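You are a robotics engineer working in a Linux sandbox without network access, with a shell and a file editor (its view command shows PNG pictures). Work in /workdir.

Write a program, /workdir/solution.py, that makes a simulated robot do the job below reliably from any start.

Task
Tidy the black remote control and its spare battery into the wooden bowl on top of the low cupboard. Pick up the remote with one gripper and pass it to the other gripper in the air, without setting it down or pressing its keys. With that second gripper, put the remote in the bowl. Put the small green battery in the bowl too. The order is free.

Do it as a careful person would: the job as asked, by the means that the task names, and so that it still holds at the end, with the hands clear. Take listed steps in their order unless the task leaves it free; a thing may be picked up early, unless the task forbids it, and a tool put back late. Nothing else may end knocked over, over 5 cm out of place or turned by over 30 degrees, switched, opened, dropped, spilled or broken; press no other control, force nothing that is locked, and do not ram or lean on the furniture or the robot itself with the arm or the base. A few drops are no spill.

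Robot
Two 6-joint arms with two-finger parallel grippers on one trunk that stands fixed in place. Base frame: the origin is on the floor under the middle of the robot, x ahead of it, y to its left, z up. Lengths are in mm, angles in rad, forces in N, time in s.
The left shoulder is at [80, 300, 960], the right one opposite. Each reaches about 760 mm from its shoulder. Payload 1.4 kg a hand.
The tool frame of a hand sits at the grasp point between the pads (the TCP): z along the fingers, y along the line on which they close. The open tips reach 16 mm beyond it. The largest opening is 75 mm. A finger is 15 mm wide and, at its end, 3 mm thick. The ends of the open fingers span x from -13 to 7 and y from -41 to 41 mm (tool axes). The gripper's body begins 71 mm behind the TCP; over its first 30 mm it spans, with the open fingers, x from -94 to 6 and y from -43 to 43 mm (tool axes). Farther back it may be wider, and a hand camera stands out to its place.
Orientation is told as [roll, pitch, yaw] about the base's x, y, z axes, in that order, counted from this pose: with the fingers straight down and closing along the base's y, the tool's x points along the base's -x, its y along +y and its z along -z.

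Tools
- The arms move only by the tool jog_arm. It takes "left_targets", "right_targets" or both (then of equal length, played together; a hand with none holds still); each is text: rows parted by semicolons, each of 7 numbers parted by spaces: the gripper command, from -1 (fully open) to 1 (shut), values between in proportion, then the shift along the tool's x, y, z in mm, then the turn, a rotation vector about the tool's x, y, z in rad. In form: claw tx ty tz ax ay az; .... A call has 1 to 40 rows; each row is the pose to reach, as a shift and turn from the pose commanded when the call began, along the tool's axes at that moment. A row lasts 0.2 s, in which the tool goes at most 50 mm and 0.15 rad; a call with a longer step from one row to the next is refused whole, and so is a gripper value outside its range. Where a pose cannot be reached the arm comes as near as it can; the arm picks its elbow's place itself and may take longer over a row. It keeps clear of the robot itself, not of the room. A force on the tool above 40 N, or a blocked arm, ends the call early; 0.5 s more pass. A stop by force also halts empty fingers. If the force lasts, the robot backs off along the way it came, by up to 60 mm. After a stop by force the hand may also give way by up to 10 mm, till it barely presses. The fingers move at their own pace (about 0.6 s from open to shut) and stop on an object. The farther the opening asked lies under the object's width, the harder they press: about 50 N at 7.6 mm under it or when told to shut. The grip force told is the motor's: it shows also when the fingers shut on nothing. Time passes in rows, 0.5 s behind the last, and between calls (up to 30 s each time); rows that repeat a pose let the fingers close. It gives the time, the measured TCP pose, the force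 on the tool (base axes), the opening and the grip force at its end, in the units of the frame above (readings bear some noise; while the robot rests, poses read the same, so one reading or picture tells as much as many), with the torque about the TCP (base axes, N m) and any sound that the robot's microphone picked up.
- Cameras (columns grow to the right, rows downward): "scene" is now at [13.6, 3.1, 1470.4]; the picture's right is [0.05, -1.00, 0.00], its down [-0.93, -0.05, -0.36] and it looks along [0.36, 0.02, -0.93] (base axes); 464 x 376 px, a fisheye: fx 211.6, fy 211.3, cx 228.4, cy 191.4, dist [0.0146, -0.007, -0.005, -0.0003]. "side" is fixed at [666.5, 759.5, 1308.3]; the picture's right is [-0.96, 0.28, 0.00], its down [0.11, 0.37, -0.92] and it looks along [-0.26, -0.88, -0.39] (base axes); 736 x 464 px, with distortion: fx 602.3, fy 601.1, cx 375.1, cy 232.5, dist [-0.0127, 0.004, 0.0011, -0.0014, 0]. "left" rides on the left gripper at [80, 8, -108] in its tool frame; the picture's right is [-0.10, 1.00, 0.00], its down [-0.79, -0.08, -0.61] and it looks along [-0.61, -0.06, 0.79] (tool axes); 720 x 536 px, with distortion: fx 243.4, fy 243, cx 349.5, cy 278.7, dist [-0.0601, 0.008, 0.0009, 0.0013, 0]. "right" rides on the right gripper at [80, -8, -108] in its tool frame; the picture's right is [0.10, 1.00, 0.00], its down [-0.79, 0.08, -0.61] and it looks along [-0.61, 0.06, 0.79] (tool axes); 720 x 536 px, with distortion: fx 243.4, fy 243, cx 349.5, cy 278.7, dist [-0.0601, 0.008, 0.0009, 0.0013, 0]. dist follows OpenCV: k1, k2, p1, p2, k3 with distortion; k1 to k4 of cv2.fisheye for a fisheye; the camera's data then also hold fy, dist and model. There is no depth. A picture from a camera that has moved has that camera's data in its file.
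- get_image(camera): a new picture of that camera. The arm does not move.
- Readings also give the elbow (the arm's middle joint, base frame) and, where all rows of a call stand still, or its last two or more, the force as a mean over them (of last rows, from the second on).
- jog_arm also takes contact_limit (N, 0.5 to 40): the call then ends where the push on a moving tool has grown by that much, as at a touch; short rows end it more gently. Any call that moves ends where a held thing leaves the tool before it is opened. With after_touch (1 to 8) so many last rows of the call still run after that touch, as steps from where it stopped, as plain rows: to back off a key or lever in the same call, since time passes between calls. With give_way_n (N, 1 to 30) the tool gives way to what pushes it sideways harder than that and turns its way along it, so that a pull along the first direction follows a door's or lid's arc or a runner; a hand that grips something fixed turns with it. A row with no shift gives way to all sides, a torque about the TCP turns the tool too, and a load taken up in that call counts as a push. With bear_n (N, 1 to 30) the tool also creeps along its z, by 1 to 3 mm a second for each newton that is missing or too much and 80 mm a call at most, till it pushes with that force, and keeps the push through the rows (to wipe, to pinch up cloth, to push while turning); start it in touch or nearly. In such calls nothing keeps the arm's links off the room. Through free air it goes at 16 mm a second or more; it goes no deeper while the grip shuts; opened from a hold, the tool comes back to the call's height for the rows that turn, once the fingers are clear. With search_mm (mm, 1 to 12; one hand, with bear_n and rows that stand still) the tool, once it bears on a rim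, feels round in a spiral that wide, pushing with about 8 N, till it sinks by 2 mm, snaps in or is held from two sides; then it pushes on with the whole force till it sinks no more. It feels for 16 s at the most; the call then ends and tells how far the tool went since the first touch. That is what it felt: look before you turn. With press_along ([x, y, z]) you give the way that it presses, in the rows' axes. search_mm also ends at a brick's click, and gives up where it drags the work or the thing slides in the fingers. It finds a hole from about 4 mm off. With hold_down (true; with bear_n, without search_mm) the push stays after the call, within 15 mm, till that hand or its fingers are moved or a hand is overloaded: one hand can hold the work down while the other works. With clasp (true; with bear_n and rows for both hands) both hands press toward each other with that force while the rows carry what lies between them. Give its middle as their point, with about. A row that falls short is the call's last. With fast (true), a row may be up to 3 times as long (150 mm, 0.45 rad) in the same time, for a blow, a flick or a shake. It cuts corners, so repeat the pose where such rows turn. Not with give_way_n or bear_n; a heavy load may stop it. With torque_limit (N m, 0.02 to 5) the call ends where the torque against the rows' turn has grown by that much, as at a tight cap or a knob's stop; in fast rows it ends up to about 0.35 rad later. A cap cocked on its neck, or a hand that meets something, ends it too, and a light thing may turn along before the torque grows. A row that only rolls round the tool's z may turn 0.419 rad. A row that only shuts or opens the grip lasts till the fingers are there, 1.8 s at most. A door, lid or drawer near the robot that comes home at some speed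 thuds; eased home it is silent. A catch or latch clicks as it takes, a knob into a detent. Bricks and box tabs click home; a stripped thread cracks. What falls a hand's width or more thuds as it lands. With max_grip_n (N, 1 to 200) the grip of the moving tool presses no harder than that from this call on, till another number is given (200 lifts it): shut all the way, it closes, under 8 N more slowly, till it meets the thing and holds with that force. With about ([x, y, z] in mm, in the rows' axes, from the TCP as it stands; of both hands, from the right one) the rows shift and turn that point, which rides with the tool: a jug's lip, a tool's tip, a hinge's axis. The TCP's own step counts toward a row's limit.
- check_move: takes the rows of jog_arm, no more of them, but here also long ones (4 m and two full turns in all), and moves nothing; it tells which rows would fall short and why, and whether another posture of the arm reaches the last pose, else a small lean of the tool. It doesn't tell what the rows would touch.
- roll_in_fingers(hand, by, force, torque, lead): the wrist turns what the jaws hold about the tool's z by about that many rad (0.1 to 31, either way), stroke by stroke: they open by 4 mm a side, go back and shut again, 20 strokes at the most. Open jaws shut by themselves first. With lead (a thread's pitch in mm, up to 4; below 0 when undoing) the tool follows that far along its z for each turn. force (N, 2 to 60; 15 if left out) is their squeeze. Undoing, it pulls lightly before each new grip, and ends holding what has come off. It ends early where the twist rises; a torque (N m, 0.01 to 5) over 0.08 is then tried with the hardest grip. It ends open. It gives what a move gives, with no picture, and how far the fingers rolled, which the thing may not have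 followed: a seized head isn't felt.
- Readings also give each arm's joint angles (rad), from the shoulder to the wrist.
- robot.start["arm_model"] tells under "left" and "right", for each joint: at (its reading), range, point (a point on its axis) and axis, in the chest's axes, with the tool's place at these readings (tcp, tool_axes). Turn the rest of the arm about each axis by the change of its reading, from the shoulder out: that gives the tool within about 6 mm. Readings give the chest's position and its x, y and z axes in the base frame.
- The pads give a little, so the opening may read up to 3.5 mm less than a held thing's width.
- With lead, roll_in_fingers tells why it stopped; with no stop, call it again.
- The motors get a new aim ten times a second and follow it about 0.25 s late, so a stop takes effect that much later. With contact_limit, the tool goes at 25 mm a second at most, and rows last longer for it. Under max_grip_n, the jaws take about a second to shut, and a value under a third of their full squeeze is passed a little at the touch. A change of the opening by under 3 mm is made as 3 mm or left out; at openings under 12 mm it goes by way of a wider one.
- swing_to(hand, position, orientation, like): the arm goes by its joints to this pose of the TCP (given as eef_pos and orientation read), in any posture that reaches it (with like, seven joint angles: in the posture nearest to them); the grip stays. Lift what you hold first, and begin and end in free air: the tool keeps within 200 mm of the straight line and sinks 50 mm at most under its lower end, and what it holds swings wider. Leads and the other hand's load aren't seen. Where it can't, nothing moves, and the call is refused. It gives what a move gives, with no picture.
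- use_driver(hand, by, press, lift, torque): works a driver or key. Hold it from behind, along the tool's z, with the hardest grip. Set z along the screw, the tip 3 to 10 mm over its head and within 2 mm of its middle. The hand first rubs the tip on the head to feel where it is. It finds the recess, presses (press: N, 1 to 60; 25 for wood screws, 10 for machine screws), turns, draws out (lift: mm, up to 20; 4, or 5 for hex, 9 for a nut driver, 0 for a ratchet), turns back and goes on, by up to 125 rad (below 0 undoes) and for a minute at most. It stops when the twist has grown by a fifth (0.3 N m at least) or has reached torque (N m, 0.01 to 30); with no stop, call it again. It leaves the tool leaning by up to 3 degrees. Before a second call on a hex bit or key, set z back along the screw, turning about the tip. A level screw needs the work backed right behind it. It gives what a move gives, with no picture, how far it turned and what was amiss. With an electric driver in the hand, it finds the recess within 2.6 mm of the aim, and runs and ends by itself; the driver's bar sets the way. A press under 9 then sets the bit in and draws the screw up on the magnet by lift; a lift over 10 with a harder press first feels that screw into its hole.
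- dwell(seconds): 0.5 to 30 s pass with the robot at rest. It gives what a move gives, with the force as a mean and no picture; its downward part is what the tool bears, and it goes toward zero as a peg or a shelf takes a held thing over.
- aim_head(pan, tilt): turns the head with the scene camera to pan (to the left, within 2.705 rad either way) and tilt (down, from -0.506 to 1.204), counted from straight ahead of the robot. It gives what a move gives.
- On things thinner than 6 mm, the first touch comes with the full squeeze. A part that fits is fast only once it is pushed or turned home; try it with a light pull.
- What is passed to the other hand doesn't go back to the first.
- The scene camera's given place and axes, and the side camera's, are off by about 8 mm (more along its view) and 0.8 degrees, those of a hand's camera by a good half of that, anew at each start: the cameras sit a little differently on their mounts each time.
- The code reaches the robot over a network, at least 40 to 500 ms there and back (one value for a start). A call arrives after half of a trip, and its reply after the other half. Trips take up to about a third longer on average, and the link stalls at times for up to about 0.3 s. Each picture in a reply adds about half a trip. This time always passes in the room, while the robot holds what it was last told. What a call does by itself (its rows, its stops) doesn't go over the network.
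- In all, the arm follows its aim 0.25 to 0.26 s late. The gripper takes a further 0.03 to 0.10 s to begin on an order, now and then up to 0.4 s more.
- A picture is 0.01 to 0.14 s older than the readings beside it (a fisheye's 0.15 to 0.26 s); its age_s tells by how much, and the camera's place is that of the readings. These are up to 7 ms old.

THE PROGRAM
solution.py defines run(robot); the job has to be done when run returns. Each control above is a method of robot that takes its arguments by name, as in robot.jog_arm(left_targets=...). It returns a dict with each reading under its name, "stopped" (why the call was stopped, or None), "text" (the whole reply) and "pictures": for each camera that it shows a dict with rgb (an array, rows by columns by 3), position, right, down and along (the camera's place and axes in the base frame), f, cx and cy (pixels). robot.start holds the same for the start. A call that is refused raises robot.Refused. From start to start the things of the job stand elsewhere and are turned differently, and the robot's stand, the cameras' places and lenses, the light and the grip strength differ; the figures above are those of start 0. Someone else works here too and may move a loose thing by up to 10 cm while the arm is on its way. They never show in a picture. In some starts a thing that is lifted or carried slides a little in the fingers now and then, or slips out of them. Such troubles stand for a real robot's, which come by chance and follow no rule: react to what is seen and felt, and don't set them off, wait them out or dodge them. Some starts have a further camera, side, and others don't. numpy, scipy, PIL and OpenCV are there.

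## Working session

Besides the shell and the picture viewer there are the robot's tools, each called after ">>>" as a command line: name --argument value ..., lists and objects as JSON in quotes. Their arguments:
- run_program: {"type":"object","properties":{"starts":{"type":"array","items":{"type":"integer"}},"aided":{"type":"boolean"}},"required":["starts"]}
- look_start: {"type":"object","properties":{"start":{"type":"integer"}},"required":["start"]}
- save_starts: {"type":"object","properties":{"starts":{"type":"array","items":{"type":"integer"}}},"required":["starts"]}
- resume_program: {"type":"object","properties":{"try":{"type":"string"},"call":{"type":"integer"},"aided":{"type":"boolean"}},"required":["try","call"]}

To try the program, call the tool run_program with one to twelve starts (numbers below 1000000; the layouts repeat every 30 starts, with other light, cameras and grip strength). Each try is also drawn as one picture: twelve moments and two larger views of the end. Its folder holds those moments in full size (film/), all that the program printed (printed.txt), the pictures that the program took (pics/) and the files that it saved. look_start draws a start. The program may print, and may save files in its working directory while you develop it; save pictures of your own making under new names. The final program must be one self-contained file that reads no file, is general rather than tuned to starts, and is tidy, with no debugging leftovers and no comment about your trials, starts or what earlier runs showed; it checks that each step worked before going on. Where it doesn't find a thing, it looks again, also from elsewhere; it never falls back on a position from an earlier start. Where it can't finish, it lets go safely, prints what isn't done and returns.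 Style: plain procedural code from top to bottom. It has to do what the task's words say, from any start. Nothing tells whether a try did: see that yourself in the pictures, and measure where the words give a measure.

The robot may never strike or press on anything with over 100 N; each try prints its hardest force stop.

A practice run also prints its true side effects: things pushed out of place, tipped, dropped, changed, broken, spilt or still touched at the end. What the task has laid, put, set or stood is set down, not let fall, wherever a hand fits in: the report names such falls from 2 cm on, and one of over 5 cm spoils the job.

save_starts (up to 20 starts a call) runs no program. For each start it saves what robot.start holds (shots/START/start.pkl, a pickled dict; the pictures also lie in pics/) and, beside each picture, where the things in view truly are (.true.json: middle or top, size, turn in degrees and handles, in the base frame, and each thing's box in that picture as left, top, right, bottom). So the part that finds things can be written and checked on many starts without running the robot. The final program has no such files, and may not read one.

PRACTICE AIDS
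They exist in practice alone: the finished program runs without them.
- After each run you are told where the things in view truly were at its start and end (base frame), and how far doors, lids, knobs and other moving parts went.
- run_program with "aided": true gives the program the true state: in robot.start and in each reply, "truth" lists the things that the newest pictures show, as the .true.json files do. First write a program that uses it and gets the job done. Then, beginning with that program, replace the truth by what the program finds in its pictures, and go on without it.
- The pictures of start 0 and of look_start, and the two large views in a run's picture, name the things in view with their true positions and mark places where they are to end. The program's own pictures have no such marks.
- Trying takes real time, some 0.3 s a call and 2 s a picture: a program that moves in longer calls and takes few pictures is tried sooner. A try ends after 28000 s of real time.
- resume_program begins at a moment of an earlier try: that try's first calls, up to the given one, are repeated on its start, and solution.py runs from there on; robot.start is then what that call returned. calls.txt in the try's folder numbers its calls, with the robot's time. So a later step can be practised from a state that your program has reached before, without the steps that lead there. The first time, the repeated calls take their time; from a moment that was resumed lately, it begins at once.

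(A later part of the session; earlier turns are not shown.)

```bash
cd /workdir; cat src/2_motion.py
```

```text
# ---------------------------------------------------------------- moving

def other(hand):
    return "left" if hand == "right" else "right"


def read_tool(rig, hand):
    rotation = Rotation.from_euler("xyz", rig.now[hand + "_orientation"]).as_matrix() @ attitude()
    return pose_of(rig.now[hand + "_eef_pos"], rotation)


def read_joints(rig, hand):
    return np.delete(np.array(rig.now[hand + "_joint angles"], float), 2)


def read_gap(rig, hand):
    return float(rig.now[hand + "_finger_gap"])


def play(rig, hand, tools):
    """Send tool poses as rows. A call that ends early is a setback."""
    claw = 1 - 2 * rig.opening[hand] / OPEN
    for first in range(0, len(tools), 40):
        steps = [inverse(rig.command[hand]) @ tool for tool in tools[first:first + 40]]
        rows = "; ".join(" ".join(f"{value:.4f}" for value in (claw, *step[:3, 3], *turn_of(step[:3, :3])))
                         for step in steps)
        rig.now = rig.robot.jog_arm(**{hand + "_targets": rows})
        rig.command[hand] = rig.command[hand] @ steps[-1]
        if rig.now["stopped"]:
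            rig.command[hand] = read_tool(rig, hand)
            rig.adrift.add(hand)
            raise Setback(rig.now["stopped"])


def set_opening(rig, hand, opening):
    rig.opening[hand] = float(np.clip(opening, 0, OPEN))
    play(rig, hand, [rig.command[hand]])


def pin_command(rig, hand):
    """Make the commanded pose known again, by an absolute move to where the hand is."""
    tool = read_tool(rig, hand)
    orientation = Rotation.from_matrix(tool[:3, :3] @ attitude()).as_euler("xyz")
    try:
        rig.now = rig.robot.swing_to(hand=hand, position=tool[:3, 3].tolist(), orientation=orientation.tolist())
    except rig.robot.Refused:
        return
    rig.command[hand] = tool
    rig.adrift.discard(hand)


def joint_path(hand, stops, step):
    """Joint angles from stop to stop, the tool going at most about step mm from one to the next."""
    path = []
    for a, b in zip(stops, stops[1:]):
        tools = [tool_at(hand, a + (b - a) * share) for share in np.linspace(0, 1, 5)]
        distance, angle = np.max([apart(p, q) for p, q in zip(tools, tools[1:])], axis=0) * 4
        count = int(max(distance, angle * 270) / step) + 1
        path += [a + (b - a) * share for share in np.arange(1, count + 1) / count]
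    return path


def move(rig, hand, *tools, step=20.0):
    """Move through the poses; each joint's command leads by what its friction holds back."""
    stops = [read_joints(rig, hand)] + [joints_for(hand, tool)[0] for tool in tools]
    lead = joints_for(hand, rig.command[hand])[0] - stops[0]
    if hand in rig.adrift:
        stops[0], lead = stops[0] + lead, np.zeros(6)
    rows = []
    for a, b in zip(stops, stops[1:]):
        way = np.sign(b - a) * (np.abs(b - a) > 0.002)
        lead = way * np.clip(way * lead, FRICTION_LAG, 2 * FRICTION_LAG)
        rows += [tool_at(hand, joints + lead) for joints in joint_path(hand, [a, b], step)]
    play(rig, hand, rows)


def settle(rig, hand, tool, within=2.5):
    for _ in range(2):
        distance, angle = apart(read_tool(rig, hand), tool)
        if distance < within and angle < 1.2 * DEG:
            return
        move(rig, hand, tool)


def straight(a, b, step=15.0):
    """Poses on the straight line from a to b, without a itself."""
    count = int(apart(a, b)[0] / step) + 1
    swing = turn_of(b[:3, :3] @ a[:3, :3].T)
    return [pose_of(a[:3, 3] + (b[:3, 3] - a[:3, 3]) * share, turn(*(swing * share)) @ a[:3, :3])
            for share in np.arange(1, count + 1) / count]


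def slide(rig, hand, tool, step=15.0):
    move(rig, hand, *straight(read_tool(rig, hand), tool, step), step=1.2 * step)


def load_cloud(rig, hand):
    """Points of the hand and of what it holds, in the tool's axes."""
    cloud = hand_cloud(5 * round(read_gap(rig, hand) / 5))
    if rig.held[hand]:
        cloud = np.vstack([cloud, placed(rig.in_hand[hand], BODY[rig.held[hand]])])
    return cloud


def room_clearance(rig, points, ignore=None):
    """How far the points stay from the top, the robot's stand and the things on the top."""
    clearance = min(points[:, 2].min() - TOP, np.maximum(points[:, 0] - 160, points[:, 2] - 930).min())
    for name, pose in rig.seen.items():
        if name == "bowl":
            clearance = min(clearance, bowl_clearance(points, pose[:3, 3]))
        elif name != ignore:
            clearance = min(clearance, thing_clearance(points, name, pose))
    return clearance


def lifted_clear(rig, hand, tool, height):
    """The pose raised until the hand and its load are wholly above that height."""
    cloud, high = load_cloud(rig, hand), tool
    for rise in range(5, 250, 10):
        if placed(high, cloud)[:, 2].min() >= height:
            break
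        high = raised(hand, tool, rise)
    return high


def travel(rig, hand, goal):
    """Go to a pose in free air: directly if that way is clear, else over the top of things."""
    if hand in rig.adrift:
        pin_command(rig, hand)
    here, cloud = read_tool(rig, hand), load_cloud(rig, hand)
    other_hand = cKDTree(placed(read_tool(rig, other(hand)), load_cloud(rig, other(hand))))

    def clearance(tool):
        points = placed(tool, cloud)
        return min(room_clearance(rig, points), other_hand.query(points)[0].min() - 15)

    def worst(route):
        stops = [joints_for(hand, tool)[0] for tool in (here, *route)]
        return min(clearance(tool_at(hand, joints)) for joints in joint_path(hand, stops, 15))

    routes = [[goal]]
    for height in (TOP + 60, TOP + 140, TOP + 180):
        up, down = lifted_clear(rig, hand, here, height), lifted_clear(rig, hand, goal, height)
        routes += [[up, goal], [down, goal], [up, down, goal]]
    routes.append([up, parking(hand), down, goal])
    enough = min(30, clearance(here), clearance(goal)) - 4
    route = next((route for route in routes if worst(route) >= enough), None) or max(routes, key=worst)
    move(rig, hand, *route, step=22.0 if rig.held[hand] else 32.0)


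def parking(hand):
    return pose_of([310, 400 * SIDE[hand], 990], attitude(20 * DEG * SIDE[hand], 8 * DEG))


def park(rig, hand):
    if apart(read_tool(rig, hand), parking(hand))[0] > 25:
        travel(rig, hand, parking(hand))
```

```bash
cd /workdir; cat src/3_vision.py
```

```text
# ---------------------------------------------------------------- seeing

def stated_camera(picture):
    return pose_of(picture["position"], np.array([picture["right"], picture["down"], picture["along"]]).T)


def pixels(picture, points):
    """Where points in the camera's axes show in its picture, and whether they do."""
    x, y, z = np.moveaxis(points, -1, 0)
    k, off_axis = picture["dist"], np.hypot(x, y) + 1e-9
    angle = np.arctan2(off_axis, z)
    if picture["model"] == "fisheye":
        scale = angle * (1 + sum(k[i] * angle ** (2 * i + 2) for i in range(4))) / off_axis
        u, v = x * scale, y * scale
    else:
        depth = np.maximum(z, 0.35 * off_axis)
        x, y = x / depth, y / depth
        r2 = x * x + y * y
        scale = 1 + k[0] * r2 + k[1] * r2 ** 2 + k[4] * r2 ** 3
        u = x * scale + 2 * k[2] * x * y + k[3] * (r2 + 2 * x * x)
        v = y * scale + k[2] * (r2 + 2 * y * y) + 2 * k[3] * x * y
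    u, v = u * picture["f"] + picture["cx"], v * picture["fy"] + picture["cy"]
    rows, columns = picture["rgb"].shape[:2]
    return np.stack([u, v], axis=-1), (angle < 66 * DEG) & (u > 2) & (v > 2) & (u < columns - 3) & (v < rows - 3)


def sample(image, at):
    return map_coordinates(image, [at[..., 1], at[..., 0]], order=1, mode="nearest")


def brightness(picture):
    return cv2.GaussianBlur(np.sqrt(picture["rgb"][..., 0].astype(np.float32)), (0, 0), 0.7)


def warmth(picture):
    """High on wood, whether lit or shaded, and low on the battery's green and white."""
    rgb = cv2.GaussianBlur(picture["rgb"].astype(np.float32), (0, 0), 0.7)
    return 10 * np.clip((rgb[..., 0] - rgb[..., 2]) / (rgb[..., 0] + rgb[..., 2] + 20), 0.03, 0.4)


def nudged(pose, change):
    return pose @ pose_of(change[:3], turn(*change[3:]))


def fit_outline(picture, field, hidden, pose, outline, spread, trials):
    """Fit a body's pose in the camera's axes so that its outline lies on steps up in the field.

    outline(pose) gives points on the outline, and beside each a point just outside the body.
    spread is how far each of the six coordinates is expected to be off; trials are changes
    to try first. Gives the pose and the share of the visible outline that was found.
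    """
    def drawn(at, points, beside):
        edge, shown = pixels(picture, placed(at, points))
        return edge, unit(pixels(picture, placed(at, beside))[0] - edge + 1e-9), shown & (sample(hidden, edge) < 0.5)

    def contrast(change):
        edge, normal, shown = drawn(nudged(pose, change), *first)
        step = np.clip(sample(field, edge + 3 * normal) - sample(field, edge - 3 * normal), -1, 2.5)
        return np.where(shown, step, 0.8).mean() - 0.01 * np.sum((change / spread) ** 2)

    first = outline(pose)
    change = max(trials, key=contrast)
    for reach in (7, 5, 3, 2):
        points, beside = outline(nudged(pose, change))
        edge, normal, shown = drawn(nudged(pose, change), points, beside)
        if shown.sum() < 12:
            return pose, 0.0
        offsets = np.arange(-reach - 1, reach + 1.1, 0.5)
        across = edge[:, None] + offsets[:, None] * normal[:, None]
        profile = sample(field, across)
        steps = (profile[:, 4:] - profile[:, :-4]) * (sample(hidden, across[:, 2:-2]) < 0.5)
        peak = np.maximum(steps - 0.7 * steps.max(axis=1, keepdims=True), 0) + 1e-9
        target = edge + normal * (peak @ offsets[2:-2] / peak.sum(axis=1))[:, None]
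        weight = shown * np.clip(steps.max(axis=1) / 1.2, 0, 1)

        def misses(change):
            return np.sum((pixels(picture, placed(nudged(pose, change), points))[0] - target) * normal, axis=1)

        change = least_squares(lambda c: np.r_[weight * misses(c) / 1.2, c / spread], change,
                               x_scale=spread, loss="soft_l1").x
    return nudged(pose, change), np.mean(((weight > 0.4) & (np.abs(misses(change)) < 1.6))[shown])


def shifts(xs, ys, zs=(0,), yaws=(0,), pitches=(0,)):
    return [np.array([x, y, z, 0, pitch * DEG, yaw * DEG]) for x, y, z, yaw, pitch in product(xs, ys, zs, yaws, pitches)]


def finger_outline(_):
    points, beside = [], []
    for side in (-1, 1):
        tip, kink, shoulder = np.array([(8.0, 39.2, 12.3), (8.3, 43.7, -14.4), (8.5, 58.5, -50)]) * [1, side, 1]
        back = np.array([(-6.4, 36.7, 10), (-35.5, 38.2, -23)]) * [1, side, 1]
        for a, b, count, away in ((tip, kink, 6, side), (kink, shoulder, 10, side), (*back, 10, -side)):
            along = a + np.linspace(0.1, 0.9, count)[:, None] * (b - a)
            points += list(along)
            beside += list(along + [0, 0.5 * away, 0])
        points += [tip - [0, 0.8 * side, 0]] * 2
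        beside += [tip - [0, 0.8 * side, -0.5]] * 2
    return np.array(points), np.array(beside)


def thing_outline(name):
    corners = CORNERS[name]

    def outline(pose):
        eye = inverse(pose)[:3, 3]
        ahead = unit(corners.mean(axis=0) - eye)
        sideways = np.linalg.svd(ahead[None])[2][1:]
        flat = (corners - eye) @ sideways.T / np.maximum((corners - eye) @ ahead, 1)[:, None]
        loop = corners[ConvexHull(flat).vertices]
        loop = np.vstack([loop, loop[:1]])
        seen_length = np.linalg.norm(np.diff(unit(loop - eye), axis=0), axis=1)
        stations = np.r_[0, np.cumsum(seen_length)]
        at = (np.arange(100) + 0.5) / 100 * stations[-1]
        points = np.array([np.interp(at, stations, coordinate) for coordinate in loop.T]).T
        normal = unit(np.cross(np.diff(loop, axis=0)[np.searchsorted(stations, at) - 1], points - eye))
        return points, points - 0.5 * normal * np.sign(normal @ ahead)[:, None]

    return outline


def calibrate(rig, hand, picture):
    """Find how the hand's camera sits on its mount from its picture of the open fingers."""
    grid = np.arange(-12, 12.1, 2)
    tool, found = fit_outline(picture, brightness(picture), np.zeros(picture["rgb"].shape[:2]),
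                              inverse(stated_camera(picture)) @ read_tool(rig, hand), finger_outline,
                              np.array([6, 6, 6, 0.3 * DEG, 0.3 * DEG, 0.3 * DEG]), shifts(grid, grid, grid))
    if found > rig.mount_quality[hand]:
        rig.mount[hand], rig.mount_quality[hand] = inverse(tool), found


def look(rig, camera):
    """A new picture with its camera's pose, and a mask of what the hands cover in it."""
    picture = rig.robot.get_image(camera=camera)["pictures"][camera]
    if camera in HANDS and rig.mount_quality[camera] < 0.85 and read_gap(rig, camera) > OPEN - 1:
        calibrate(rig, camera, picture)
    pose = read_tool(rig, camera) @ rig.mount[camera] if camera in HANDS else stated_camera(picture)
    view = SimpleNamespace(picture=picture, pose=pose, hidden=np.zeros(picture["rgb"].shape[:2], np.float32))
    for hand in HANDS:
        for part in hand_parts(read_gap(rig, hand)):
            hide(view, placed(read_tool(rig, hand), part), 4 if hand == camera else 6)
    return view


def hide(view, corners, margin):
    at, shown = pixels(view.picture, placed(inverse(view.pose), corners))
    if shown.any():
        hull = cv2.convexHull(at.round().astype(np.int32))
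        cv2.fillConvexPoly(view.hidden, hull, 1)
        cv2.polylines(view.hidden, [hull], True, 1, 2 * margin)


def top_view(view, height, cell):
    """The picture laid on a level plane: each cell's place, and what kind of surface shows there."""
    x, y = np.meshgrid(np.arange(*AREA[:2], cell), np.arange(*AREA[2:], cell), indexing="ij")
    places = np.stack([x, y, np.full_like(x, height)], axis=-1)
    at, shown = pixels(view.picture, placed(inverse(view.pose), places))
    shown &= sample(view.hidden, at) < 0.5
    rgb = cv2.GaussianBlur(view.picture["rgb"].astype(np.float32), (0, 0), 0.6)
    red, green, blue = (sample(rgb[..., channel], at) + 8 for channel in range(3))
    orange = shown & (red > 1.3 * blue) & (green > 0.62 * red) & (green < 0.95 * red) & (green > 1.1 * blue)
    wood_level = np.percentile(red[orange], 70) if orange.sum() > 100 else 200.0
    return SimpleNamespace(
        places=places, shown=shown, cell=cell,
        wood=orange & (red > 0.7 * wood_level),
        bowl=orange & (red < 0.72 * wood_level),
        remote=shown & (red < 0.5 * wood_level) & (red < 1.45 * blue) & (green < 1.25 * red),
        battery=shown & (green > 1.1 * red) & (green > 1.05 * blue) & (green > 0.22 * wood_level))


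def stencil(cell, length, width, yaw):
    """A mask for a rectangle at that yaw, or for a disc if there is no yaw."""
    half = int(np.hypot(length, width) / 2 / cell) + 1
    x, y = np.mgrid[-half:half + 1, -half:half + 1] * cell
    if yaw is None:
        return (np.hypot(x, y) <= length / 2).astype(np.float32)
    along, across = x * np.cos(yaw) + y * np.sin(yaw), y * np.cos(yaw) - x * np.sin(yaw)
    return ((np.abs(along) <= length / 2) & (np.abs(across) <= width / 2)).astype(np.float32)


def spot(view, name, near=None, within=np.inf):
    """A rough pose of the thing where it rests on the top, or None."""
    flat = top_view(view, REST_Z[name], 2.0 if name == "battery" else 4.0)
    match = getattr(flat, name).astype(np.float32)
    length, width, border = {"remote": (180, 48, 50), "battery": (34, 14, 40), "bowl": (215, 215, 60)}[name]
    layers = np.dstack([match, flat.shown, (flat.wood | flat.bowl if name == "battery" else flat.wood)])
    allowed = np.linalg.norm(flat.places[..., :2] - (0 if near is None else near[:2]), axis=-1) <= within
    best = (0.55, None)
    for yaw in [None] if name == "bowl" else np.arange(0, 180, 10) * DEG:
        inner, outer = stencil(flat.cell, length, width, yaw), stencil(flat.cell, length + border, width + border, yaw)
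        core, whole = (cv2.filter2D(layers, -1, mask, borderType=cv2.BORDER_CONSTANT) for mask in (inner, outer))
        rim = whole - core
        filled_in = core[..., 0] / np.maximum(core[..., 1], 0.55 * inner.sum())
        around = rim / np.maximum(rim[..., 1:2], 0.4 * (outer.sum() - inner.sum()))
        score = allowed * (filled_in * np.minimum(1, 0.3 + 1.2 * around[..., 2]) - 0.8 * around[..., 0])
        cell = np.unravel_index(score.argmax(), score.shape)
        if score[cell] > best[0]:
            best = (score[cell], pose_of(flat.places[cell], turn(z=yaw or 0.0)))
    return best[1]


def measure(view, name, guess, spread, trials):
    """The thing's pose fitted to its outline, and the share of the outline that was found."""
    field = warmth(view.picture) if name == "battery" else brightness(view.picture)
    spread = np.array(spread, float) * [1, 1, 1, DEG, DEG, DEG]
    pose, found = fit_outline(view.picture, field, view.hidden, inverse(view.pose) @ guess,
                              thing_outline(name), spread, trials)
    return view.pose @ pose, found


def locate(view, name, near=None, within=np.inf, by_hand=False):
    """The pose of a thing that rests on the top, or None. A hand's camera may be out of level."""
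    guess = spot(view, name, near, within)
    if guess is None:
        return None
    height, lean = (7, 3) if by_hand else (1, 0.1)
    spread, trials = {
        "remote": ((25, 25, height, lean, lean, 10), shifts(range(-16, 17, 4), range(-8, 9, 2), yaws=(-6, -3, 0, 3, 6))),
        "battery": ((20, 20, height, 0.1, 0.1, 15), shifts(range(-12, 13, 3), range(-4, 5, 1), yaws=(-8, -4, 0, 4, 8))),
        "bowl": ((30, 30, height, lean, lean, 0.1), shifts(range(-24, 25, 3), range(-24, 25, 3),
                                                          (-12, -6, 0, 6, 12) if by_hand else (0,))),
    }[name]
    pose, found = measure(view, name, guess, spread, trials)
    return pose if found > 0.45 else None
```

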